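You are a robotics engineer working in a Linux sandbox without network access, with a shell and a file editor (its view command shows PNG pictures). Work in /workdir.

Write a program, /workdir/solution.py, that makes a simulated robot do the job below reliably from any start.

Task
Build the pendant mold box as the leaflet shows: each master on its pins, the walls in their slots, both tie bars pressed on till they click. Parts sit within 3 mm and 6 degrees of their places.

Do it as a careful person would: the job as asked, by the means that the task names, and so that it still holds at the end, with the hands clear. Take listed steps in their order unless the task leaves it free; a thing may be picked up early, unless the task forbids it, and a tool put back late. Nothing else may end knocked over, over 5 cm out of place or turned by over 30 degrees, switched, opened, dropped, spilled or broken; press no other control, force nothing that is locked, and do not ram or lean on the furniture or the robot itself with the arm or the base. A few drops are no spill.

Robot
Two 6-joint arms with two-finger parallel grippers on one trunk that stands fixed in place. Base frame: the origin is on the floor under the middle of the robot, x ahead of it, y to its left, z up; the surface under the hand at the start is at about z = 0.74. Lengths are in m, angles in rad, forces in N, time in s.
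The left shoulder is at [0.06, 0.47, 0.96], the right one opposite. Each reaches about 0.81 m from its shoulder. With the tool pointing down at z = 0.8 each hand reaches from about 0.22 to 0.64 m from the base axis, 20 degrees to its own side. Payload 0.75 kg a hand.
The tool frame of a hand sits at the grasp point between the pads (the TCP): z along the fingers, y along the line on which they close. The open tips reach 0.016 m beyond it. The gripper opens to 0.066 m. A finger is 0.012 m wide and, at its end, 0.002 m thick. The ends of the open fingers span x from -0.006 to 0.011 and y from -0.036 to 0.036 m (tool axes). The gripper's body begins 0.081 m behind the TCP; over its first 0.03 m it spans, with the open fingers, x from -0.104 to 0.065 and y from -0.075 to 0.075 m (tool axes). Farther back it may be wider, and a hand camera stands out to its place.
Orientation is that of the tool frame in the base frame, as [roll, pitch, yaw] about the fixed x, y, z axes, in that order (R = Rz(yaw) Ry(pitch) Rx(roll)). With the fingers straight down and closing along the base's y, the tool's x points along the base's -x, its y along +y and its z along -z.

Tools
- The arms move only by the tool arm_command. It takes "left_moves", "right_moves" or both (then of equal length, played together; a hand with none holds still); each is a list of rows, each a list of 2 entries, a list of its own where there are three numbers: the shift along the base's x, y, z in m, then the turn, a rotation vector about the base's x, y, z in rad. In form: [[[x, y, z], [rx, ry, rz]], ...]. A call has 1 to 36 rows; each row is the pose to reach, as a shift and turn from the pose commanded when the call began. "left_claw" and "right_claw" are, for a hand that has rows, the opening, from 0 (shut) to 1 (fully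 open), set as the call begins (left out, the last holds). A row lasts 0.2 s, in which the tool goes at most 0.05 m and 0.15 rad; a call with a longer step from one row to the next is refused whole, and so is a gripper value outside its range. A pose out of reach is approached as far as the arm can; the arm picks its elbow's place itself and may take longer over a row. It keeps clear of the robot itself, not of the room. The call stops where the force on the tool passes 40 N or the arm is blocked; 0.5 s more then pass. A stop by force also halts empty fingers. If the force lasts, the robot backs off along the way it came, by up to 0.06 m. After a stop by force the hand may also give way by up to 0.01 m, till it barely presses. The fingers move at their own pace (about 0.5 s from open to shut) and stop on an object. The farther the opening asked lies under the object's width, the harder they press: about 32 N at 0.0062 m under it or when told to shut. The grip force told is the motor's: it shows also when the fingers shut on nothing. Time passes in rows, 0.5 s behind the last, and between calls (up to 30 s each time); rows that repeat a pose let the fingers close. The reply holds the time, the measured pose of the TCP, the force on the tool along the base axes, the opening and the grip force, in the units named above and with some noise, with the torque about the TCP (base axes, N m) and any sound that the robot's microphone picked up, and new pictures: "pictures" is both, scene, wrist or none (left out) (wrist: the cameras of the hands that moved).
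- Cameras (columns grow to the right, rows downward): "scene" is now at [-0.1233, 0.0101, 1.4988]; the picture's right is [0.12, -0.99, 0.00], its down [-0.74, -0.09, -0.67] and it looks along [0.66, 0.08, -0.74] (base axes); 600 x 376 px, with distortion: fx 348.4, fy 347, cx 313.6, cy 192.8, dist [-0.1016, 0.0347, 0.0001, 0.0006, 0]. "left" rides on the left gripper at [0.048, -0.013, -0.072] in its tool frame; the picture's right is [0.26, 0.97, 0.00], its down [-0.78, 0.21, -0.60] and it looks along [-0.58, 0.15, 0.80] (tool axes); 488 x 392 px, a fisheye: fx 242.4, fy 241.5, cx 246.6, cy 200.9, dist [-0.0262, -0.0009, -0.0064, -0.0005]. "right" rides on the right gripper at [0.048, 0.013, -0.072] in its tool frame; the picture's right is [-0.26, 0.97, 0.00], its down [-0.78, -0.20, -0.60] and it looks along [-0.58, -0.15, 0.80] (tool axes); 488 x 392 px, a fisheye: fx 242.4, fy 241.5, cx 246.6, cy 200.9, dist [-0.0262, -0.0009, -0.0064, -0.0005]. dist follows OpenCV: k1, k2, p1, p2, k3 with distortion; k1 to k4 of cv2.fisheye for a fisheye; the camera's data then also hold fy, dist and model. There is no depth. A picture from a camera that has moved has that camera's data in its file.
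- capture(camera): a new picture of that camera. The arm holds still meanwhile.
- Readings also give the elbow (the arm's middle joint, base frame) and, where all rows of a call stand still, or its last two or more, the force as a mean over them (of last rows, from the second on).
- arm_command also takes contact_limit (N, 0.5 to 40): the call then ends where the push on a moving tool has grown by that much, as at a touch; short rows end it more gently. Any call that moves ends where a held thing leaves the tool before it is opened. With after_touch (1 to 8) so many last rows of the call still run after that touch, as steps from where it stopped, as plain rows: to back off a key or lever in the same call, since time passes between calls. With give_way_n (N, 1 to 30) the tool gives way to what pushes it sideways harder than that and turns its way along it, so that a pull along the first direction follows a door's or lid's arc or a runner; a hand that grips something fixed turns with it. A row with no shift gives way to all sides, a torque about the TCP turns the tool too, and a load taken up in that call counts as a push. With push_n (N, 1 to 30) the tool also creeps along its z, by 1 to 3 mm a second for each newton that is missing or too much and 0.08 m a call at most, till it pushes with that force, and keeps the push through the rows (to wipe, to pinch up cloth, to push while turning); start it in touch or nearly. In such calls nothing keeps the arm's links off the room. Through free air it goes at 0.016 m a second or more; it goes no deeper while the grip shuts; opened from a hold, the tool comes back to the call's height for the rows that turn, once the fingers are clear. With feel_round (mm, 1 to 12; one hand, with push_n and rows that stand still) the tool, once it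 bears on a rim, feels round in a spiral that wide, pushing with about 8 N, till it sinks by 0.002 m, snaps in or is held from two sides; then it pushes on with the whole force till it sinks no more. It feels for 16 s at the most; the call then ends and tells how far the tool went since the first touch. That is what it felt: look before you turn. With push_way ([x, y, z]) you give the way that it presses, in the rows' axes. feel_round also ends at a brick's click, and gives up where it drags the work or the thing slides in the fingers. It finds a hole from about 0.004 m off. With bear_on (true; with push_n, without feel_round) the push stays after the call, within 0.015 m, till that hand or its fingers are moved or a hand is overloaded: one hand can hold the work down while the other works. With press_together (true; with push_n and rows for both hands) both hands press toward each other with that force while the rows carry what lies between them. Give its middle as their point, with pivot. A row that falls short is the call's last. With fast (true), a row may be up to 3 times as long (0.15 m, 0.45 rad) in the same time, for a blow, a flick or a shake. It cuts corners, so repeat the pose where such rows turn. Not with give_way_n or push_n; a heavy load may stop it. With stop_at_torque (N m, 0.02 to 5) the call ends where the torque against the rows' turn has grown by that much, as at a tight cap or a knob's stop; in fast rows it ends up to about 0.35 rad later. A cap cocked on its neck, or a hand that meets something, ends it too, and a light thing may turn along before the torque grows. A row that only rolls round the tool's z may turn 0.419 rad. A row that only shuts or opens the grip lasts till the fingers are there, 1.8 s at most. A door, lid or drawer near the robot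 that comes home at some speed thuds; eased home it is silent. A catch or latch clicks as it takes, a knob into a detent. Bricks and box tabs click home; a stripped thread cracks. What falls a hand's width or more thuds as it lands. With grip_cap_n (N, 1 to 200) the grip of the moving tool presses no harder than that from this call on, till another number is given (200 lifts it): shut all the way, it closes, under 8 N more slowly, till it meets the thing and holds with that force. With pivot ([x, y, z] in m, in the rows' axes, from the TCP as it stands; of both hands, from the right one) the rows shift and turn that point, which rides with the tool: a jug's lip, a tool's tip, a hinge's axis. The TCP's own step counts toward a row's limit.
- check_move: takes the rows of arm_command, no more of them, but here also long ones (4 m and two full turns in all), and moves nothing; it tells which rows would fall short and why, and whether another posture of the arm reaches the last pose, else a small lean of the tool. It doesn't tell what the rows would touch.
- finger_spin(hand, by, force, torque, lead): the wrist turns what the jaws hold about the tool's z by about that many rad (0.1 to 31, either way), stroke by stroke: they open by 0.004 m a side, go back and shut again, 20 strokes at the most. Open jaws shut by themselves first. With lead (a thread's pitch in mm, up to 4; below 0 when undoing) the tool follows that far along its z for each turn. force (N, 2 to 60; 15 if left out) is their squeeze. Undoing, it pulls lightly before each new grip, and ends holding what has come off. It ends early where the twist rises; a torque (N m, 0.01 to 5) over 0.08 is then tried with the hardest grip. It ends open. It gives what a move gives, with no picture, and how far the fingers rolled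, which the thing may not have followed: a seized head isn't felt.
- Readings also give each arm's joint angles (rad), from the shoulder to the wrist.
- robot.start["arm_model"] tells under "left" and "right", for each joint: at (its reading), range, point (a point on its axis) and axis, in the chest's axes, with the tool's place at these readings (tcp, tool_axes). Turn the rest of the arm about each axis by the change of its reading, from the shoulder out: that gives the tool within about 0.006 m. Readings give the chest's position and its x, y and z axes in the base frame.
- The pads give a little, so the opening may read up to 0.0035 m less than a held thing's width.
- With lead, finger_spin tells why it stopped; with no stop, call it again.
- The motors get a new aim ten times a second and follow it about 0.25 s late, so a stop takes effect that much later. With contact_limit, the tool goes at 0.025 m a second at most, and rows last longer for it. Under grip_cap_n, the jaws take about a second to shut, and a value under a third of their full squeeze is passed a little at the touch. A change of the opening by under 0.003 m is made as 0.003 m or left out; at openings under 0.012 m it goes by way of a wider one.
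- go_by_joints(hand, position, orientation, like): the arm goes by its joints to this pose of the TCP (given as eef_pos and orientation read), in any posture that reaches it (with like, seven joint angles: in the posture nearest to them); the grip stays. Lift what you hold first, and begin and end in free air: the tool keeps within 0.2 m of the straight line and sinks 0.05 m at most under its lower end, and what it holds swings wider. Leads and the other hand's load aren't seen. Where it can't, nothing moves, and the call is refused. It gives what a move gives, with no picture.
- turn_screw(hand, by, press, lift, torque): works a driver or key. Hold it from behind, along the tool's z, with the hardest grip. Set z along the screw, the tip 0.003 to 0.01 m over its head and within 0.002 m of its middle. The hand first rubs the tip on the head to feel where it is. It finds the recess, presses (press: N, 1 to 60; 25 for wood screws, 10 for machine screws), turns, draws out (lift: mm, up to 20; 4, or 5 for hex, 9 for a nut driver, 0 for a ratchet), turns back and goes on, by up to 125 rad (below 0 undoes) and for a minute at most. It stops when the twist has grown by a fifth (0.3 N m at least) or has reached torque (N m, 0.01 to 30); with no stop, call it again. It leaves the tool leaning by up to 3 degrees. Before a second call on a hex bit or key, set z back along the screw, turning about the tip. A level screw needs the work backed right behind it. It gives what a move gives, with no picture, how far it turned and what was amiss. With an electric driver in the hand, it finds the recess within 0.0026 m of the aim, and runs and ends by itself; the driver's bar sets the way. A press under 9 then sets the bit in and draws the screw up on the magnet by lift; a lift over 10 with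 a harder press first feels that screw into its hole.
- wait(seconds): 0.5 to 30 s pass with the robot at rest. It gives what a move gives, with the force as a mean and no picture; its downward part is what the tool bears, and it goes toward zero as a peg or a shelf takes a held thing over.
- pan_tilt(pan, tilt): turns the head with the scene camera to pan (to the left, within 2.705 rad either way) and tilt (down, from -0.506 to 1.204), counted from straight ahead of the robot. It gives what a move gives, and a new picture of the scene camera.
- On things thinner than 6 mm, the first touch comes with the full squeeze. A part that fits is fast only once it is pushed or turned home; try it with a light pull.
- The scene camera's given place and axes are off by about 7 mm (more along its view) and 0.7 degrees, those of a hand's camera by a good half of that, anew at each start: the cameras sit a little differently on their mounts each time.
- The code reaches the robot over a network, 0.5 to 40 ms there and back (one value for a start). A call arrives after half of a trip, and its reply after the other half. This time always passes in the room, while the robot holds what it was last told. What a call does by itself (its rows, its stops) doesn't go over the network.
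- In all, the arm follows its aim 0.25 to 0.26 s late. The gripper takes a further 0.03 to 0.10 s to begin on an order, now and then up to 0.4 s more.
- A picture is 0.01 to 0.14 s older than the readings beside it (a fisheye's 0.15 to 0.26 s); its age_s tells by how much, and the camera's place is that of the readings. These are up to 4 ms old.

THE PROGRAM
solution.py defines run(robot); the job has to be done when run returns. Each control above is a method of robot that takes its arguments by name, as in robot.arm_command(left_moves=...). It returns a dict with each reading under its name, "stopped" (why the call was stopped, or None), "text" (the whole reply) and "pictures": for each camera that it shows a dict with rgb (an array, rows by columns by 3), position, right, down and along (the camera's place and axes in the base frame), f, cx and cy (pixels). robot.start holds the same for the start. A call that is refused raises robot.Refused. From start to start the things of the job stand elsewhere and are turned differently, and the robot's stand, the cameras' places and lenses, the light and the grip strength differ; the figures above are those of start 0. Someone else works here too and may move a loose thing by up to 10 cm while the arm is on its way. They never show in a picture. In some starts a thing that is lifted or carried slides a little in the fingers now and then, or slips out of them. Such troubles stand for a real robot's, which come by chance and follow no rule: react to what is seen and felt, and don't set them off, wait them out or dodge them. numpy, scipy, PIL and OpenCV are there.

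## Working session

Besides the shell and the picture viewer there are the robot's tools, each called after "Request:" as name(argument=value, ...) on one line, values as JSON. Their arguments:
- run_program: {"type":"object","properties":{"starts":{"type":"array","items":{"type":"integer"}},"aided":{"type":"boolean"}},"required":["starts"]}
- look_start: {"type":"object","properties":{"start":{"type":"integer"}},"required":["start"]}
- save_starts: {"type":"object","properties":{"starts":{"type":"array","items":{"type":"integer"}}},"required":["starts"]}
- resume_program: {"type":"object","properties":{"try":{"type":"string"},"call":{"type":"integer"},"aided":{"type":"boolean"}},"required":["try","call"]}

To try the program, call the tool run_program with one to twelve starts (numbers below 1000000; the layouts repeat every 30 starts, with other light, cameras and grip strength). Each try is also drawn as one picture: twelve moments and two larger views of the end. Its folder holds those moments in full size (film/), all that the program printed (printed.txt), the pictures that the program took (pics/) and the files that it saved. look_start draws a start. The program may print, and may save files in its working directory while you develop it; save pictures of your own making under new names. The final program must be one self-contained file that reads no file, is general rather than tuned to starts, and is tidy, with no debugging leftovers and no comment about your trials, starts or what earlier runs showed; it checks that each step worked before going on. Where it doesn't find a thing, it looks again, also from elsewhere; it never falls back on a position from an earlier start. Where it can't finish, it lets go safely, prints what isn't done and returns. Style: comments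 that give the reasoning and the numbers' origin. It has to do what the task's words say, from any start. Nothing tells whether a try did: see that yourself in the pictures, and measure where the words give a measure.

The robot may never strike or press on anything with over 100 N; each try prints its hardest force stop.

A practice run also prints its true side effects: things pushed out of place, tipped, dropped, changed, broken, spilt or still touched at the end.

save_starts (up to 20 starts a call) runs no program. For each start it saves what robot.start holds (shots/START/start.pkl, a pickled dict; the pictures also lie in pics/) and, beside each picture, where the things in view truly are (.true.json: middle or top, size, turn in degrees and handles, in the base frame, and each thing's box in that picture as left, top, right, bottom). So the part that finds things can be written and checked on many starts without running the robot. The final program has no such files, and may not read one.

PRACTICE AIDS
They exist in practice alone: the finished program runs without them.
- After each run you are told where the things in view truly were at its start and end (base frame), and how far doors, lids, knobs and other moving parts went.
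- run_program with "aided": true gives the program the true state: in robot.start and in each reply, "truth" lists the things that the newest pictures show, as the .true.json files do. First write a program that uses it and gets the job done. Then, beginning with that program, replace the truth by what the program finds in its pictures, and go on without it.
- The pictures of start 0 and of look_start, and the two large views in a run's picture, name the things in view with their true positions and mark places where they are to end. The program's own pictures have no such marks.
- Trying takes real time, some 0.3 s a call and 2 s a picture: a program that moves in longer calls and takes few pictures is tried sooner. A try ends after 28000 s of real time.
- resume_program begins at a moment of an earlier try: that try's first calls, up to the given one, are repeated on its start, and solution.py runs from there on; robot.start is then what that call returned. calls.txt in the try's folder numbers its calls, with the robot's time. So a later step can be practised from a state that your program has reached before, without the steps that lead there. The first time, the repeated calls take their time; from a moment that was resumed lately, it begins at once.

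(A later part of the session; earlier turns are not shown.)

```bash
cd /workdir && cat src/4_map.py
```

```text
# ---------------------------------------------------------------- the map of the table

class Thing:
    """One thing of the job: loose on the table, or carried at its seat by the base, the rack or a hand.

    Its model is that of its kind, unless it has fallen on its side.
    """

    def __init__(self, model, slots):
        self.kind, self.model, self.slots = model, model, slots
        self.known, self.askew, self.carrier, self.seat = False, False, None, None
        self.spot = None  # where to look for it first, once it has gone missing


class View:
    """A picture, the eye that took it, and the things that it has confirmed."""

    def __init__(self, data, eye):
        self.picture, self.eye, self.seen = Picture(data), eye, set()


class Map:
    """One Kalman filter over the errors of both arms and the head and the pose of every thing.

    Each sighting corrects the arm as well as the thing, so that right after a look the hand's pose
    and the poses of the things near it agree, whatever the motors read.
    """

    ARM_ERROR = np.array([15, 15, 15, 30, 30, 45]) * 1e-3  # joint readings: 2 to 6 degrees at the tool
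    TABLE_BOX = (0.45, 0.03), (0.32, 0.46)  # centre and half size of all that the hands can reach

    def __init__(self, robot):
        self.robot = robot
        models = [LEAFLET, BASE, RACK, *MASTERS, BAR, BAR] + [model for model, _ in RACK_SEATS]
        self.things = [Thing(model, 18 + 6 * k + np.arange(6)) for k, model in enumerate(models)]
        self.leaflet, self.base, self.rack = self.things[:3]
        for wall_thing, (_, seat) in zip(self.things[-4:], RACK_SEATS):
            wall_thing.carrier, wall_thing.seat = self.rack, seat
        self.x = np.zeros(18 + 6 * len(models))
        self.P = np.zeros((len(self.x),) * 2)
        self.P[:18, :18] = np.diag(np.r_[self.ARM_ERROR, self.ARM_ERROR, 0.007, 0.007, 0.012, [0.7 * DEG] * 3] ** 2)
        self.left, self.right = (Arm(robot, name, self.x[k:k + 6], k + np.arange(6)) for name, k in zip(HANDS, (0, 6)))
        self.head = Head(self.x[12:18], 12 + np.arange(6))
        for arm in (self.left, self.right):
            arm.calibrate(robot.start["pictures"][arm.name])

    def pose(self, thing):
        if thing.carrier is None:
            x, y, z, roll, pitch, yaw = self.x[thing.slots]
            return flat(x, y, z, yaw) @ turn(1, pitch) @ turn(0, roll)
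        return (thing.carrier.tool() if isinstance(thing.carrier, Arm) else self.pose(thing.carrier)) @ thing.seat

    def put(self, eye, thing, T, mm, deg, askew=False):
        """Forgets what was known of a thing: by this eye's reckoning it now lies loose about here.

        Unless it is askew it rests flat on the table, which fixes its height, roll and pitch.
        """
        thing.known, thing.askew, thing.carrier = True, askew, None
        free = np.array([1, 1, askew, askew, askew, 1], bool)
        self.x[thing.slots] = np.where(free, np.r_[T[:3, 3], Rotation.from_matrix(T[:3, :3]).as_euler("xyz")],
                                       (0, 0, thing.model.rest, 0, 0, 0))
        self.P[thing.slots] = self.P[:, thing.slots] = 0
        self.P[thing.slots, thing.slots] = free / np.diag(spread(mm, deg))
        # It shares that eye's errors.
        H, share = self.expect(eye, thing)[1], np.eye(len(self.x))
        share[np.ix_(thing.slots[free], eye.slots)] = -np.linalg.pinv(H[:, thing.slots[free]]) @ H[:, eye.slots]
        self.P = share @ self.P @ share.T

    def lose(self, thing):
        """Gives a thing up as missing; on the bare table a wall will lie on its side."""
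        if thing.carrier or not thing.askew:  # a find askew may have been a false one
            thing.spot = self.pose(thing)[:2, 3]
        thing.known, thing.carrier = False, None
        thing.model = FALLEN[thing.kind] if thing.kind in WALLS else thing.kind

    def loose(self):
        return [thing for thing in self.things if thing.carrier is None]

    def load(self, carrier):
        return [thing for thing in self.things if thing.carrier is carrier]

    def missing(self):
        return [thing for thing in self.loose() if not thing.known]

    def shape(self, thing):
        """Edges and solids of a thing with all that it carries; edges that the load covers are left out."""
        edges, solids = [thing.model.edges], [(solid, np.eye(4)) for solid in thing.model.solids]
        for part in self.load(thing):
            edges[0] = edges[0][part.model.solids[0].distance(apply(inv(part.seat), edges[0].point)) > 2.5 * MM]
            edges.append(part.model.edges.moved(part.seat))
            solids.append((part.model.solids[0], part.seat))
        return join(edges), solids

    def solids(self, *without):
        """All that stands on the table, as (solid, pose) pairs."""
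        result = []
        for thing in self.loose():
            if thing.known:
                result += [(solid, self.pose(part)) for part in [thing] + self.load(thing) if part not in without
                           for solid in part.model.solids]
        return result

    def screens(self, eye, thing):
        """What may hide a thing from an eye, in the camera's frame."""
        result = self.solids(thing, *self.load(thing)) + [PLATFORM]
        for arm in (self.left, self.right):
            result += fingers(arm.tool(), arm.gap + 3 * MM * bool(arm.held))  # a grip reads too narrow
            if arm.held not in (None, thing):
                result.append((arm.held.model.solids[0], self.pose(arm.held)))
        back = inv(eye.camera())
        return [(solid, back @ T) for solid, T in result]

    def expect(self, eye, thing):
        """A thing's pose in the camera's frame, and how that depends on the state."""
        T = inv(eye.camera()) @ self.pose(thing)
        H = np.zeros((6, len(self.x)))
        for k in {*eye.slots, *(thing.carrier or thing).slots}:
            self.x[k] += 1e-5
            H[:, k] = to_vector(inv(eye.camera() @ T) @ self.pose(thing)) * 1e5
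            self.x[k] -= 1e-5
        return T, H

    def observe(self, view, thing, start=None):
        """Fits a thing where it is expected and learns from it. Gives None if too little of it is in view."""
        edges, solids = self.shape(thing)
        T, H = self.expect(view.eye, thing)
        screens = self.screens(view.eye, thing)
        if len(visible_edges(view.picture, T, edges, solids, screens)) < np.clip(0.2 * len(edges), 30, 200):
            return None
        for _ in range(2):
            cover = H @ self.P @ H.T + model_error(view.picture, T, thing.model)
            fit = locate(view.picture, T, cover, edges, solids, screens, start)
            moved, prior = to_vector(inv(T) @ fit.T), np.linalg.inv(cover)
            surprising = moved @ prior @ moved > 25  # one in 3000 by chance
            if fit.share < (0.5 if thing in (self.base, self.rack) else 0.62) + 0.15 * surprising:
                return False
            if not surprising:
                break
            # A good fit in an odd place: the thing has been nudged, or the arm reads worse than usual.
            self.P[thing.slots, thing.slots] += np.array([norm(moved[:2]), norm(moved[:2]), 0, 0, 0, moved[5]]) ** 2
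            self.P[view.eye.slots, view.eye.slots] += 6e-3 ** 2
            start = fit.T
        else:
            return False
        gain = self.P @ H.T @ prior
        self.x += gain @ moved
        self.P -= gain @ (cover - np.linalg.inv(fit.info + prior)) @ gain.T
        view.seen.add(thing)
        return True

    def observe_held(self, view):
        """Fits the part in the hand that took the picture.

        It is as it was, or has swung about the line on which the pads close, or has slid between
        them; each bolder account has to fit clearly better.
        """
        arm, part = view.eye, view.eye.held
        down = -arm.tool()[2]
        pads = shift(PAD_X, 0, TIP - 5 * MM) @ turn(1, np.arctan2(down[0], down[2])) @ turn(0, np.pi / 2)  # y is down
        screens, still, swinging = self.screens(arm, part), np.eye(4), spread(0.3, [0.3, 0.3, 6])
        if part.model in WALLS:  # seen edge-on, and deep enough in the fingers to slide far
            bolder = [(still, swinging, 0.1, None)] + [
                (flat(0, slide, 0, swing), spread([2.5, 3, 0.5], [1, 1, 4]), 0.16, part.model.hue)
                for slide, swing in grid([6 * MM, 17 * MM], span(14 * DEG, 14 * DEG))]
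        else:
            bolder = [(still, swinging, 0.15, None), (still, spread([3, 3, 0.5], [2, 4, 8]), 0.25, None)]
        merit, best = 0.42, None
        for moved, leeway, penalty, hue in [(still, arm.leeway, 0, None)] + bolder:
            if merit < 0.95 - penalty:
                seat = moved @ inv(pads) @ part.seat
                fit = locate(view.picture, inv(arm.mount) @ pads, np.linalg.inv(leeway), close_up(part.model).moved(seat),
                             [(part.model.solids[0], seat)], screens, hue=hue)
                if (fit.share + fit.plain) / 2 - penalty > merit:
                    merit, best = (fit.share + fit.plain) / 2 - penalty, arm.mount @ fit.T @ seat
        if best is not None:
            part.seat, arm.leeway = best, spread(0.15, 0.15)
            view.seen.add(part)

    def sits(self, view, part):
        """Whether the picture shows a part of the base's load within 2.5 mm of its seat; None if it hardly shows."""
        T, screens, (edges, solids) = self.expect(view.eye, part)[0], self.screens(view.eye, part), self.shape(part)
        if len(visible_edges(view.picture, T, edges, solids, screens)) < 25:
            return None
        fit = locate(view.picture, T, np.linalg.inv(spread(1.0, [1, 1, 2])), edges, solids, screens)
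        top = contour(part.model.outline, part.model.height).point
        return fit.share > 0.55 and norm(apply(inv(T) @ fit.T, top) - top).max() < 2.5 * MM

    def candidates(self, view, thing):
        """Good fits of a thing's model anywhere flat on the table, each as merit, fit and thing."""
        model, picture, (centre, half) = thing.model, view.picture, self.TABLE_BOX
        edges, solids = self.shape(thing)
        screens, level = self.screens(view.eye, thing), top_edges(model, edges)
        # The base's outline looks the same both ways round; the drawn lines decide in the fit.
        ways = (0, np.pi) if thing is self.base else (0,)
        yaws = model.yaws(5 * MM, len(ways))
        if thing is self.leaflet:
            yaws, centre, half = span(30 * DEG, 1.5 * DEG) - np.pi / 2, (0.65, 0), (0.17, 0.35)  # behind, facing us
        loose = 8 if view.eye is self.head else 3
        # Only its holes tell how a flower or a disc is turned, and they are too fine for the first search.
        cover = np.linalg.inv(spread([25 if thing is self.leaflet else loose, loose, 8],
                                     [1.5, 1.5, 40 if model in MASTERS else 2]))
        small, table = model.hue is not None, inv(view.eye.camera()) @ shift(*centre, model.rest)
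        likely = sorted(likely_poses(picture, [table], level, yaws, half, 2 * MM), key=lambda entry: -entry[0])
        for T in (T @ turn(2, way) for _, T in likely[:12] for way in ways):
            shown = len(visible_edges(picture, T, level, solids, screens)) / len(level)
            if shown < (0.7 if small else 0.5) or small and norm(T[:3, 3]) > 0.46:  # farther off, masters look alike
                continue
            fit = locate(picture, T, cover, edges, solids, screens)
            coloured = [(model, np.eye(4))] * small + [(part.model, part.seat) for part in self.load(thing)]
            if fit.share > (0.84 if small else 0.68) and all(
                    hue_fits(picture, fit.T @ seat, part, screens) for part, seat in coloured):
                yield fit.share + 0.1 * shown, fit, thing

    def find(self, view, things):
        """Looks for things flat on the table; where two models fit the same spot, the better one takes it."""
        fits = [entry for thing in things for entry in self.candidates(view, thing)]
        for _, fit, thing in sorted(fits, key=lambda entry: -entry[0]):
            T = view.eye.camera() @ fit.T
            if thing not in view.seen and not self.taken(thing, T):
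                self.put(view.eye, thing, T, 10, 3)
                thing.known = bool(self.observe(view, thing, fit.T))

    def free_seats(self, kind):
        """The empty places for a kind of part on the base and in the rack, as (carrier, seat) pairs."""
        seats = [(self.base, place) for model, place in PLACES if model is kind]
        seats += [(self.rack, slot) for _, slot in RACK_SEATS if kind in WALLS]
        return [(carrier, seat) for carrier, seat in seats
                if all(norm((seat - other.seat)[:3, 3]) > 0.01 for other in self.load(carrier))]

    def strays(self, view, part, model):
        """Good fits of a model near where a part went missing, at any height and slant.

        Each is given as merit, pose, model, and by how many mm it may be off.
        """
        camera, solids, others = view.eye.camera(), [(model.solids[0], np.eye(4))], self.solids(part)
        back, screens, level = inv(camera), self.screens(view.eye, part), top_edges(model, model.edges)
        alike = [(other.model.solids[0], self.pose(other)) for other in self.things
                 if other.model.hue == model.hue and (other.known or other.carrier)]
        picture = view.picture.without([(solid, back @ T) for solid, T in alike + fingers(view.eye.tool(), view.eye.gap)])
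        pixel, likely = 3 * MM if model in FALLEN.values() else 2 * MM, []
        for slope in slopes((30 if model in WALLS else 45) * DEG):
            plane = back @ shift(*part.spot, TABLE + 0.03) @ slope
            if plane[:3, 2] @ unit(plane[:3, 3]) < -0.45:  # not seen too much from the side
                planes = [plane @ shift(z=z) for z in span(0.03 + 0.06 * norm(slope[:2, 2]), 0.012)]
                likely += likely_poses(picture, planes, level, model.yaws(2.5 * pixel), [model.radius + 0.1] * 2, pixel)

        def shown(T):
            """How much of its top would show; nothing if it would be off colour, afloat, or sunk into something."""
            X = apply(camera @ T, model.edges.point[::4])
            if not hue_fits(picture, T, model, screens[-12:]) or X[:, 2].min() < TABLE - 0.01:
                return 0
            gap = min(X[:, 2].min() - TABLE, *(solid.distance(apply(inv(S), X)).min() for solid, S in others))
            return -0.015 < gap < 0.009 and len(visible_edges(picture, T, level, solids, screens)) / len(level)

        def strength(T):
            return search_edges(picture, T, visible_edges(picture, T, model.edges, solids, screens), np.zeros((1, 4)))[0]

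        likely = [T for _, T in sorted(likely, key=lambda entry: -entry[0])[:1500] if shown(T) > 0.6]
        guesses = [(T, spread([3, 3, 6], [8, 8, 40 if model in MASTERS else 2]), 0)
                   for T in sorted(likely, key=strength)[-15:]]
        if model in WALLS:  # it may well have dropped into a slot
            guesses += [(back @ self.pose(carrier) @ seat, spread([5, 0.7, 0.7], 0.7), 0.1)
                        for carrier, seat in self.free_seats(model) if carrier in view.seen]
        for T, leeway, bonus in guesses:
            fit = locate(picture, T, np.linalg.inv(leeway), model.edges, solids, screens)
            if fit.share + bonus > 0.77 and shown(fit.T) > 0.6:
                yield fit.share + bonus + 0.1 * shown(fit.T), camera @ fit.T, model, 2 if bonus else 15

    def find_stray(self, view, part):
        """Looks for a dropped part that may have come to lie on other things, or on its side."""
        models = [model for model in (part.kind, FALLEN.get(part.kind)) if model]
        fits = [entry for model in models for entry in self.strays(view, part, model)]
        if fits:
            _, T, part.model, mm = max(fits, key=lambda entry: entry[0])
            self.put(view.eye, part, T, mm, 0.7 * mm, askew=True)
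            if not self.observe(view, part):
                self.lose(part)

    def taken(self, thing, T):
        return any(other.known and other is not thing and norm(self.pose(other)[:2, 3] - T[:2, 3]) < 18 * MM
                   for other in self.loose())

    def capture(self, eye):
        data = self.robot.capture(camera=eye.name)["pictures"][eye.name]
        if eye is self.head:
            eye.pose = Picture(data).pose
        else:
            # The readings' error changes with the posture, by about 0.4 degrees a joint over one radian.
            self.P[eye.slots, eye.slots] += 7e-3 ** 2 * min(eye.travel, 2) + 1.5e-3 ** 2
            eye.travel = 0
            if eye.gap > 0.98 * OPENING and len(eye.glances) < 5:
                eye.calibrate(data)
        return View(data, eye)

    def look(self, eye, near=0.33):
        """Takes a picture and brings the map up to date for all that lies near enough to be judged."""
        view = self.capture(eye)
        if eye.held:
            self.observe_held(view)
        for thing in self.loose():
            if thing.known and norm(self.pose(thing)[:3, 3] - eye.camera()[:3, 3]) < near and thing is not self.leaflet:
                if self.observe(view, thing) is False and (thing is not self.rack or self.load(thing)):
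                    self.lose(thing)  # someone has moved it
        wanted = [thing for thing in self.missing() if eye is not self.head or thing.model.hue is None]
        self.find(view, wanted)
        return view
```

```bash
cd /workdir && cat src/5_plan.py
```

```text
# ---------------------------------------------------------------- choosing grasps, spots and paths

def hand_points():
    """Points on the underside of the shut hand, and which way each moves as it opens."""
    ends = np.array([[(7, 0, 16), (18, 5, -38)], [(-3, 0, 16), (-29, 7, -57)], [(7, 2.3, 16), (18, 25.4, -38)],
                     [(-3, 2.3, 16), (-20, 26.5, -57)], [(2, 2.3, 16), (0, 26, -42)]])
    finger = np.vstack([np.linspace(a, b, 9) for a, b in ends] + [
        grid([23, 26], [6, 16, 26.5], [-43]), grid([-34, -8, 18], [6, 30], [-57])])
    body = np.vstack([grid(np.linspace(-104, 65, 8), np.linspace(-75, 75, 7), [-81]),
                      grid([35, 70], [-30, 0, 30], [-58]), grid([-80, 90], [-50, 0, 50], [-130])])  # with the camera
    sides = np.r_[np.ones(len(finger)), -np.ones(len(finger)), np.zeros(len(body))]
    return np.vstack([finger, finger * (1, -1, 1), body]) * MM, np.outer(sides, (0, 0.5, 0))


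class Space:
    """How far a point is, sideways, from all that reaches up to its height.

    Nothing on the table overhangs, so a pose that is clear can also be reached from straight above.
    """

    PIXEL, CORNER, SHAPE = 2 * MM, np.array([0.0, -0.65]), (480, 650)
    LEVELS = TABLE + np.r_[np.arange(1, 100, 4), np.arange(100, 300, 25)] * MM
    HAND, OPENS = hand_points()

    def __init__(self, solids, floor=TABLE):
        top = np.zeros(self.SHAPE)
        for solid, T in solids:
            cells = self.cell(apply(T, solid.points))
            box = tuple(slice(c.min(), c.max() + 1) for c in cells)
            xy = np.stack(np.mgrid[box], -1) * self.PIXEL + self.CORNER
            planes = solid.planes @ inv(T)
            room = -(xy @ planes[:, :2].T + planes[:, 3])
            roof, side = planes[:, 2] > 0.05, np.abs(planes[:, 2]) <= 0.05
            inside = (room[..., side] > -self.PIXEL / 2).all(-1)
            top[box] = np.maximum(top[box], (room[..., roof] / planes[roof, 2]).min(-1) * inside)
        self.distance = self.PIXEL * np.array([cv2.distanceTransform(
            np.uint8(top <= max(level, floor + MM)), cv2.DIST_L2, 5) for level in self.LEVELS])

    def cell(self, X):
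        return tuple(np.clip(np.round((X[..., k] - self.CORNER[k]) / self.PIXEL), 0, self.SHAPE[k] - 1).astype(int)
                     for k in (0, 1))

    def room(self, poses, points):
        """The least distance of these points, for each of the poses."""
        X = points @ poses[:, :3, :3].transpose(0, 2, 1) + poses[:, None, :3, 3]
        level = np.maximum(np.searchsorted(self.LEVELS, X[..., 2] - 3 * MM) - 1, 0)
        return (self.distance[(level, *self.cell(X))] * (X[..., 2] > TABLE - MM)).min(1)

    def hand_room(self, tools, gaps):
        gaps = np.broadcast_to(gaps, len(tools))
        return np.concatenate([self.room(tools[k:k + 4000], self.HAND + self.OPENS * gaps[k:k + 4000, None, None])
                               for k in range(0, max(len(tools), 1), 4000)])


class Grasps:
    """Ways to hold a thing: tool poses in its frame, the widths gripped, and how much each is disliked."""

    def __init__(self, grips, tips, pitches=(0,), rolls=(0,), askew=False):
        """A grip is (closing direction in degrees, x, y, width in mm, cost); tips is their height in the thing."""
        rows = []
        for (angle, x, y, width, cost), flip, pitch, roll in itertools.product(grips, (-90, 90), pitches, rolls):
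            # A lean lowers one corner of the 10 mm wide tips, or one of the open fingers. Beside a thing
            # that lies askew there may be room for that, and the higher finger has to get low enough.
            lift = 5 * abs(np.sin(pitch * DEG)) + (-width / 2 if askew else width / 2 + 6) * abs(np.sin(roll * DEG))
            tool = hand_pose(x * MM, y * MM, (tips + lift) * MM, (angle + flip) * DEG, pitch * DEG, roll * DEG)
            rows.append((tool @ shift(-PAD_X, 0, -TIP), width * MM, cost + (pitch / 35) ** 2 + (roll / 18) ** 2))
        self.tools, self.widths, self.costs = map(np.array, zip(*rows))


def grips_across(model):
    """Grips all along a bar or wall, the nearer its middle the better."""
    half_x, half_y = model.outline.max(0) / MM
    return [(90, x, 0, 2 * half_y, 0.25 * (x / 30) ** 2) for x in np.linspace(8 - half_x, half_x - 8, 11)]


def wall_grasps(model):
    """Best a little off the middle, so that both ends show; nearer an end and with a lean, the hand reaches farther."""
    half = model.outline[:, 0].max() / MM
    grasps = Grasps([(90, s * (half - end), 0, 5, cost) for s in (1, -1) for end, cost in ((48, 0), (32, 0.3))],
                    23, LEANS[1:])
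    grasps.costs += 3 * (grasps.tools[:, 0, 0] * grasps.tools[:, 0, 3] < 0)
    return grasps


LEANS = (-35, -26, -18, -9, 0, 9, 18, 26)  # beyond these the camera or the housing nears the table
# The grips are where the outlines have two parallel sides; one on a sharp tip is second choice.
GRIPS = {
    HEART: [(0, 0, 7.6, 38, 0)] + [grip for s in (1, -1) for grip in (
        (12 * s, 0, 7.4, 38, 0.1), (48 * s, 1.5 * s, 5.5, 32, 0.1), (72 * s, 6 * s, 0, 36, 0.5))],
    FLOWER: [(a, 0, 0, 33, 0) if a % 60 else (a, 0, 0, 36, 1) for a in range(0, 180, 30)],
    TEARDROP: [(a, 0, -5.5, 29, 0) for a in range(-30, 31, 15)] + [(90, 0, 0, 40, 0.6)],
    DISC: [(a, 0, 0, 34, 0) for a in range(0, 180, 20)],
    **{model: grips_across(model) for model in (BAR, *WALLS, *FALLEN.values())}}
TIPS = {**dict.fromkeys((*MASTERS, BAR), 2.5), **dict.fromkeys(WALLS, 23),
        **{lying: 8 if model is BAR else 0.5 for model, lying in FALLEN.items()}}
GRASPS = {
    **{model: Grasps(GRIPS[model], TIPS[model], LEANS) for model in MASTERS},
    **{model: wall_grasps(model) for model in WALLS},
    # A fallen part is held off its middle, which leaves room for the hand that takes it over.
    **{model: Grasps(GRIPS[model][:4] + GRIPS[model][-4:], TIPS[model], LEANS) for model in FALLEN.values()},
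    BAR: Grasps([(90, x, 0, 22, 0.25 * (x / 30) ** 2) for x in (-28, -12, 0, 12, 28)], 4, LEANS)}
# Just to move it, a part may also be taken by an end and with a sideways lean.
ROLLS = (-20, -14, -7, 0, 7, 14, 20)
MOVING_GRASPS = {**GRASPS, BAR: Grasps(GRIPS[BAR], TIPS[BAR], LEANS + (34,), ROLLS)}
STRAY_GRASPS = {model: Grasps(GRIPS[model], TIPS[model], LEANS, ROLLS, True) for model in GRIPS}
POST_GRASPS = [Grasps([(a, *post[:2, 3] / MM, 20, 0) for a in (0, 90)], 24, LEANS) for post in POSTS]
PRESSES = Grasps([(a, x, 0, 0, (x / 20) ** 2) for a in range(0, 180, 30) for x in (-24, -12, 0, 12, 24)], 14, LEANS)
IMPOSSIBLE = -20  # any merit below this
PLAY = 7 * MM  # on each side of a thing as the fingers come down; half of it when they let go


def backed(tools):
    """Where the hand takes its last look before it slides onto a thing along its fingers."""
    return tools @ shift(z=-0.03)


def platform_room(tools, gaps):
    """The least distance from the robot's platform, at these poses and on the way there."""
    points = Space.HAND + Space.OPENS * gaps[:, None, None]
    room = []
    for poses, underside in ((tools, PLATFORM_UNDERSIDE), (backed(tools), TABLE)):
        x, z = ((points * poses[:, None, k, :3]).sum(-1) + poses[:, k, 3:] for k in (0, 2))
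        room.append(np.hypot(np.maximum(x - PLATFORM_EDGE, 0), z - np.clip(z, underside, PLATFORM_TOP)).min(1))
    return np.minimum(*room)


def ease(arm, space, tools, gaps, least, spare=0.13):
    """How easily tool poses can be come down to: 2 is freely, 0 with just the margins, IMPOSSIBLE not at all.

    The margins are `least` from things, `spare` from the joints' ends, and 11 mm from the platform,
    which the robot shuns by its own, less exact readings. Half of them may be given up at a price.
    """
    shape, tools = tools.shape[:-2], tools.reshape(-1, 4, 4)
    gaps = np.broadcast_to(gaps, shape).ravel()
    reach = np.minimum(slack(inverse(arm.name, tools)), slack(inverse(arm.name, raised(tools))) + 0.09)
    room, able = np.zeros(len(tools)), reach > 0.45 * spare
    room[able] = space.hand_room(tools[able], gaps[able])
    near = (room > 0) & (tools[:, 0, 3] < 0.34)
    room[near] = np.minimum(room[near], platform_room(tools[near], gaps[near]) - 11 * MM + least)
    kept = np.minimum(np.minimum(reach / spare, room / least), 1)
    merit = (np.sqrt(np.clip((reach - spare) / 0.35, 0, 1)) + np.sqrt(np.clip((room - least) / (9 * MM), 0, 1))
             - 6 * (1 - kept))
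    for T in arm.failures:  # what went wrong once is tried in another way
        merit -= np.exp(-(norm(tools[:, :3, 3] - T[:3, 3]) / 0.03) ** 2 - 4 * ((tools - T)[:, :3, :3] ** 2).sum((1, 2)))
    return np.where(kept > 0.45, merit, 5 * IMPOSSIBLE).reshape(shape)


def hands_apart(tools, gap, other_gap):
    """How far a hand at these poses stays from the other hand, in whose frame they are given."""
    X = (Space.HAND + Space.OPENS * gap) @ tools[:, :3, :3].transpose(0, 2, 1) + tools[:, None, :3, 3]
    solids = fingers(np.eye(4), other_gap) + [(Solid(Space.HAND[Space.OPENS[:, 1] == 0]), np.eye(4))]
    return np.min([solid.distance(apply(inv(T), X)).min(1) for solid, T in solids], 0)


def resting(arm, tools):
    """These poses of a hand, raised or lowered till what it holds or an open fingertip just meets the table."""
    tips = grid([-3 * MM, 7 * MM], np.array([-1, 1]) * (arm.gap / 2 + PLAY + 3 * MM), [TIP])
    points = np.vstack([apply(arm.held.seat, arm.held.model.solids[0].points), tips])
    tools = np.array(tools)
    tools[..., 2, 3] = TABLE - (tools[..., 2, :3] @ points.T).min(-1)
    return tools


class Plan:
    """One pick and place: who takes what by which grasp, and where it goes."""

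    def __init__(self, merit, arm, part, grasps, index, goal, play=PLAY):
        self.merit, self.arm, self.part, self.goal, self.play = merit, arm, part, goal, play
        self.grasp, self.width = grasps.tools[index], grasps.widths[index]


def best_of(plans):
    return max(plans, key=lambda plan: plan.merit)


def ways_round(model, place):
    return np.array([place @ turn(2, angle) for angle in model.turns])


class Planner:
    """Chooses the hand and grasp for each part, and makes room or reach where there is none."""

    def __init__(self, world):
        self.world, self.arms = world, (world.left, world.right)
        # The table is convex, so it lies under all that is between the things as they first stood.
        self.table = ConvexHull(np.vstack([apply(world.pose(thing), contour(thing.model.outline, 0).point)[:, :2]
                                           for thing in world.loose() if thing.known])).equations
        # Which grasps have room at each place, either way round, when the parts before it are in.
        base, self.roomy = flat(0.45, 0, BASE.rest, 0), []
        solids = [(solid, base) for solid in BASE.solids]
        for model, place in PLACES:
            grasps, space = GRASPS[model], Space(solids, BASE.rest)
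            self.roomy.append(np.array([space.hand_room(base @ goal @ grasps.tools, grasps.widths + PLAY) > 4 * MM
                                        for goal in ways_round(model, place)]))
            solids.append((model.solids[0], base @ place))

    def route(self, arm, target):
        """Poses that lead to a target: up, across and down, by way of points nearer the shoulder if need be."""
        def drawn_in(T, by):
            return shift(*by * unit(SHOULDER[arm.name][:2] - T[:2, 3]), by) @ T

        space, options = Space(self.world.solids() + [PLATFORM]), []
        ends = [max(T, arm.above(T), key=lambda T: T[2, 3]) for T in (arm.tool(), target)]
        for by in (0, 0.04, 0.08, 0.13):
            stops = [ends[0], *(drawn_in(T, by) for T in ends if by), ends[1]]
            q = inverse(arm.name, np.array(stops))
            q = np.array(sum((arm.path(a, b, 0.02) for a, b in zip(q, q[1:])), []))
            tools = np.array([forward(arm.name, row) for row in q])
            room = space.hand_room(tools, arm.gap)
            if arm.held:
                room = np.minimum(room, space.room(tools @ arm.held.seat, contour(arm.held.model.outline, -8 * MM).point))
            # The ends are what they are; only what is tighter than both counts against a route.
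            options.append((min(room.min() - min(room[0], room[-1], 0.03), 0) + min(slack(q).min(), 0) - 0.02 * by, stops))
        return max(options, key=lambda option: option[0])[1] + [target]

    def on_table(self, xy, margin=0.0):
        return (xy @ self.table[:, :2].T + self.table[:, 2]).max(-1) < -margin

    def placing(self, arm, part, place, base=None):
        """For each grasp, the ease of setting the part in its place, and the better way round to do so."""
        world, grasps, goals = self.world, GRASPS[part.kind], ways_round(part.kind, place)
        if base is None:
            base, solids = world.pose(world.base), world.solids(part)
        else:
            solids = [(solid, base @ T) for solid, T in world.shape(world.base)[1]]
        space, tools = Space(solids, BASE.rest), base @ goals[:, None] @ grasps.tools
        merit = np.minimum(*(ease(arm, space, tools, grasps.widths + more, 2.5 * MM) for more in (0, PLAY)))
        return merit.max(0) - grasps.costs, goals[merit.argmax(0)]

    def picking(self, arm, part, grasps):
        """For each grasp, the ease of taking the part from where it is."""
        space = Space(self.world.solids(part))
        return ease(arm, space, self.world.pose(part) @ grasps.tools, grasps.widths + 2 * PLAY, 4 * MM)

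    def direct(self, arm, part, place):
        """A hand's best way to take a part from where it is to its place."""
        grasps = GRASPS[part.model]
        merit, goals = self.placing(arm, part, place)
        merit += self.picking(arm, part, grasps)
        best = merit.argmax()
        return Plan(merit[best], arm, part, grasps, best, goals[best])

    def onward(self, arm, tools, floor):
        """The ease of these poses for a hand that lets go of a part there; the nearer, the better."""
        merit = ease(arm, Space(self.world.solids(), floor), tools, arm.gap + PLAY, 1.0 * MM, 0.06)
        return merit - norm(tools[:, :2, 3] - arm.tool()[:2, 3])

    def placeable(self, arm, part, todo):
        """For each grasp, the ease of setting a part, upright, in the easiest of its free places."""
        return np.max([self.placing(arm, part, PLACES[k][1])[0] for k in todo if PLACES[k][0] is part.kind], 0)

    def giver(self, part, todo):
        """The hand that should take up a fallen part: not the one that is better placed to build it in."""
        return min(self.arms, key=lambda arm: self.placeable(arm, part, todo).max())

    def salvage(self, arm, part, todo):
        """A hand's best way to take up a part that lies askew or on its side.

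        There may be no room but right on top of other things, so these are tried lowered, too.
        """
        world, grasps = self.world, (STRAY_GRASPS if part.askew else GRASPS)[part.model]
        solids = world.solids(part) + [(solid, world.pose(world.base) @ T) for solid, T in PINS]
        tools, merit = world.pose(part) @ grasps.tools, []
        for lowered, play in itertools.product((0, 4 * MM, 7 * MM), (PLAY, 3 * MM)):
            space = Space([(solid, shift(z=-lowered) @ T) for solid, T in solids])
            merit.append(ease(arm, space, tools, grasps.widths + 2 * play, 3 * MM) - 0.25 * (lowered + PLAY - play) / MM)
        merit = np.array(merit) - grasps.costs - 2 * np.maximum(0.8 + tools[:, 2, 2], 0)
        if part.model is not part.kind:  # off its middle, the other hand can take it over at once
            merit += 2 * (arm is self.giver(part, todo)) + 1.5 * (np.abs((grasps.tools @ (0, 0, TIP, 1))[:, 0]) > 16 * MM)
        way, best = np.unravel_index(merit.argmax(), merit.shape)
        return Plan(merit.max(), arm, part, grasps, best, None, (PLAY, 3 * MM)[way % 2])

    def meeting(self, giver, taker, todo):
        """How a fallen part is handed over: the taker's Plan, with the giver's pose as its goal, and the part's seat as upright.

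        The part is tilted about its length till both hands come at it from above, each from its own side.
        """
        part, space, options = giver.held, Space(self.world.solids()), []
        grasps = GRASPS[part.kind]
        poses = np.array([flat(x, y, CRUISE - 0.14, yaw) @ turn(0, tilt) for x, y, yaw, tilt in grid(
            (0.3, 0.36, 0.42), (-0.06, 0, 0.06), span(175 * DEG, 15 * DEG), np.array([-55, -45, -35, 35, 45, 55]) * DEG)])
        poses = poses @ shift(z=-part.kind.height / 2)
        onward = np.maximum(self.placeable(taker, part, todo), -3 - grasps.costs)
        for seat in part.seat @ part.model.upright:
            gives = poses @ inv(seat)
            apart = np.minimum(*(hands_apart(seat @ tools, 5 * PLAY, giver.gap + 2 * PLAY)
                                 for tools in (grasps.tools, backed(grasps.tools))))
            merit = onward + np.where(apart > 5 * MM, np.minimum(apart / (6 * MM), 3), 5 * IMPOSSIBLE)
            for k in np.argsort(-merit)[:8]:
                total = merit[k]
                for arm, tools in ((giver, gives), (taker, poses @ grasps.tools[k])):
                    own_side = -np.sign(SHOULDER[arm.name][1]) * tools[:, 1, 2]
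                    total = total + own_side + 200 * np.minimum(-0.4 - tools[:, 2, 2], 0) + ease(arm, space, tools, OPENING, 0.02)
                options.append((Plan(total.max(), taker, part, grasps, k, gives[total.argmax()]), seat))
        return max(options, key=lambda option: option[0].merit)

    def pressing(self, arm, bar):
        """Where a hand best sets its shut fingertips on a bar."""
        tools = self.world.pose(bar) @ PRESSES.tools
        merit = ease(arm, Space(self.world.solids()), shift(z=8 * MM) @ tools, 0, 4 * MM, 0.1) - PRESSES.costs
        merit -= 0.05 * ((tools - arm.tool())[:, :3, :3] ** 2).sum((1, 2))  # spares a needless turn
        return Plan(merit.max(), arm, bar, PRESSES, merit.argmax(), None)

    def spots(self, model, space):
        """Free poses on the table."""
        xy = grid(np.arange(0.2, 0.62, 0.02), np.arange(-0.36, 0.4, 0.02))
        yaws = np.arange(0, 2 * np.pi / len(model.turns), 15 * DEG)
        spots = np.array([flat(x, y, TABLE, yaw) for x, y in xy[self.on_table(xy, 10 * MM)] for yaw in yaws])
        rim = contour(model.outline, 0, step=8 * MM).point
        spots = spots[(spots[:, 0, :3] @ rim.T).min(1) + spots[:, 0, 3] > PLATFORM_EDGE + 16 * MM]
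        return spots[space.room(spots, rim) > 16 * MM]

    def free_spot(self, arm, next_hand=None):
        """A pose of the hand that puts what it holds on bare table nearby, where the next hand can take it."""
        model, seat, space = arm.held.model, arm.held.seat, Space(self.world.solids())
        spots = self.spots(model, space)
        # The fingers stay level even if the part is cocked between them; it drops flat as they open.
        tools = resting(arm, spots @ inv(turn(0, np.arctan2(-seat[1, 2], -seat[2, 2])) @ seat))
        merit = self.onward(arm, tools, TABLE)
        if next_hand:
            merit += np.maximum(self.best_at(next_hand, space, spots, GRASPS[model], -GRASPS[model].costs)[0], -10)
        return tools[merit.argmax()]

    def viewpoint(self, spot):
        """The hand and the pose for a look at a spot, from a side that hasn't been tried yet."""
        leans = grid(np.arange(0, 360, 30), (-28, 0, 20)) * DEG
        tools = np.array([hand_pose(*spot, TABLE, *lean) @ shift(z=-0.22) for lean in leans])
        space = Space(self.world.solids())
        merit = np.array([ease(arm, space, tools, OPENING, 0.02) - 0.5 * bool(arm.held) for arm in self.arms])
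        hand, best = np.unravel_index(merit.argmax(), merit.shape)
        self.arms[hand].failures.append(tools[best])
        return self.arms[hand], tools[best]

    def relay(self, part, place, base=None, keep_out=()):
        """The best way to put a part down where a hand can then take it to its place."""
        world, model, here = self.world, part.model, self.world.pose(part)
        now = Space(world.solids(part))
        later = Space(world.solids(part) + list(keep_out)) if keep_out else now
        spots = self.spots(model, later)
        onward = np.max([self.best_at(arm, later, spots, GRASPS[model], self.placing(arm, part, place, base)[0])[0]
                         for arm in self.arms], 0)
        # Any other spot is still worth something if it lies nearer to where both hands reach.
        onward = np.where(onward > IMPOSSIBLE, onward, -2 - 10 * norm(spots[:, :2, 3] - (0.3, 0)))
        plans, grasps = [], MOVING_GRASPS[model]
        for arm in self.arms:
            merit, index = self.best_at(arm, now, spots, grasps, self.picking(arm, part, grasps) - grasps.costs)
            merit += 1.5 * onward - norm(spots[:, :2, 3] - here[:2, 3])
            best = merit.argmax()
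            plans.append(Plan(merit[best], arm, part, grasps, index[best], spots[best]))
        return best_of(plans)

    @staticmethod
    def best_at(arm, space, spots, grasps, merits):
        """For each spot the best merit and grasp, among grasps that have these merits from elsewhere."""
        good = np.argsort(-merits)[:np.clip((merits > IMPOSSIBLE).sum(), 1, 60)]
        total = np.full((len(spots), len(good)), -200.0)
        near = norm(spots[:, :2, 3] - SHOULDER[arm.name][:2]) < 0.74
        total[near] = merits[good] + ease(arm, space, spots[near, None] @ grasps.tools[good],
                                          grasps.widths[good] + 2 * PLAY, 8 * MM)
        return total.max(1), good[total.argmax(1)]

    def overreach(self, todo):
        """A measure for poses of the base: by how much the hardest place to do lies beyond where a hand works well."""
        # Flat parts can be passed on over the table, but a wall has to come straight from the rack.
        strain = {(arm, wall): 0.02 * np.maximum(1.4 - self.picking(arm, wall, GRASPS[wall.model]), 0)
                  for wall in self.world.load(self.world.rack) for arm in self.arms}

        def least(bases, k, wall=None):
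            model, place = PLACES[k]
            grasps, result = GRASPS[model], np.ones(len(bases))
            for arm in self.arms:
                extra = 0.015 * grasps.costs + ~self.roomy[k] + strain.get((arm, wall), 0)
                tools = bases[:, None] @ (ways_round(model, place)[:, None] @ grasps.tools)[extra < 0.1]
                stretch = norm(tools[..., :2, 3] - WRIST * tools[..., :2, 2] - SHOULDER[arm.name][:2])
                over = np.maximum(stretch - 0.582, 0.1 * (0.2 - slack(inverse(arm.name, tools))))  # 2 cm short of straight
                result = np.minimum(result, (over + extra[extra < 0.1]).min(1, initial=1))
            return result

        def measure(bases):
            worst = [least(bases, k) for k in todo if PLACES[k][0] not in WALLS]
            for model in WALLS:
                places = [k for k in todo if PLACES[k][0] is model]
                walls = [part for part in self.world.load(self.world.rack) if part.model is model] + [None, None]
                if places:
                    worst.append(np.min([np.max([least(bases, *pair) for pair in zip(places, order)], 0)
                                         for order in itertools.permutations(walls[:len(places)])], 0))
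            return np.max(worst, 0)

        return measure

    def drag(self, todo, least):
        """The best straight pull on a post, of `least` cm or more: a Plan, the base's poses on the way, and the parts that lie in it."""
        world, start = self.world, self.world.pose(self.world.base)
        parts = [thing for thing in world.loose() if thing.model.hue is not None]
        now = Space(world.solids())
        fixed = Space(world.solids(world.base, *parts, *world.load(world.base)) + [PLATFORM])
        rim = contour(BASE.outline, -PLATE, step=12 * MM).point
        marks = [apply(world.pose(part), contour(part.model.outline, 0, step=8 * MM).point) for part in parts]
        overreach, options = self.overreach(todo), []
        for (post, grasps), angle in itertools.product(zip(POSTS, POST_GRASPS), np.arange(0, 360, 10) * DEG):
            way, poses = np.array([np.cos(angle), np.sin(angle), 0]), [start]
            if way @ unit(start[:3, :3] @ post[:3, 3]) < 0:
                continue  # pushed rather than pulled, the base would swerve
            for _ in range(24):
                # Sliding friction turns it toward the pull; 0.1 m is the radius at which it bears on the table.
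                lever = poses[-1][:3, :3] @ post[:3, 3]
                spin = np.cross(lever, way)[2] * 0.01 / (0.1 ** 2 + lever @ lever)
                poses.append(shift(*way * 0.01) @ poses[-1] @ post @ turn(2, spin) @ inv(post))
            poses = np.array(poses)
            room = fixed.room(poses, rim)
            gaps = np.array([[(np.abs(apply(inv(T), X)[:, :2]) - BASE.outline[2]).max(1).min() for X in marks]
                             for T in poses]).reshape(len(poses), -1)
            struck = np.maximum.accumulate(gaps < np.minimum(gaps[0] - MM, 0.015)) | (gaps < np.minimum(gaps[0], 0.03))
            over = overreach(poses)
            cost = (0.06 * np.arange(len(poses)) + 0.7 * struck.sum(1) + 150 * np.maximum(over, 0)
                    + 25 * np.maximum(over + 0.025, 0) + 100 * np.maximum(min(room[0], 0.025) - room, 0)
                    + np.abs(wrap(np.arctan2(poses[:, 1, 0], poses[:, 0, 0]) - yaw_of(start))))
            cost[(np.minimum.accumulate(room) < min(room[0], 12 * MM)) | ~self.on_table(poses[:, :2, 3], 0.05)] = np.inf
            end = least + cost[least:].argmin()
            for arm in self.arms:
                merit = np.minimum(ease(arm, now, start @ grasps.tools, 0.044, 5 * MM),
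                                   ease(arm, fixed, poses[end] @ grasps.tools, 0.044, 8 * MM)) - grasps.costs
                options.append((Plan(merit.max() - cost[end], arm, world.base, grasps, merit.argmax(), poses[end], 12 * MM),
                                poses[:end + 1], [part for part, hit in zip(parts, struck[end]) if hit]))
        return max(options, key=lambda option: option[0].merit)
```

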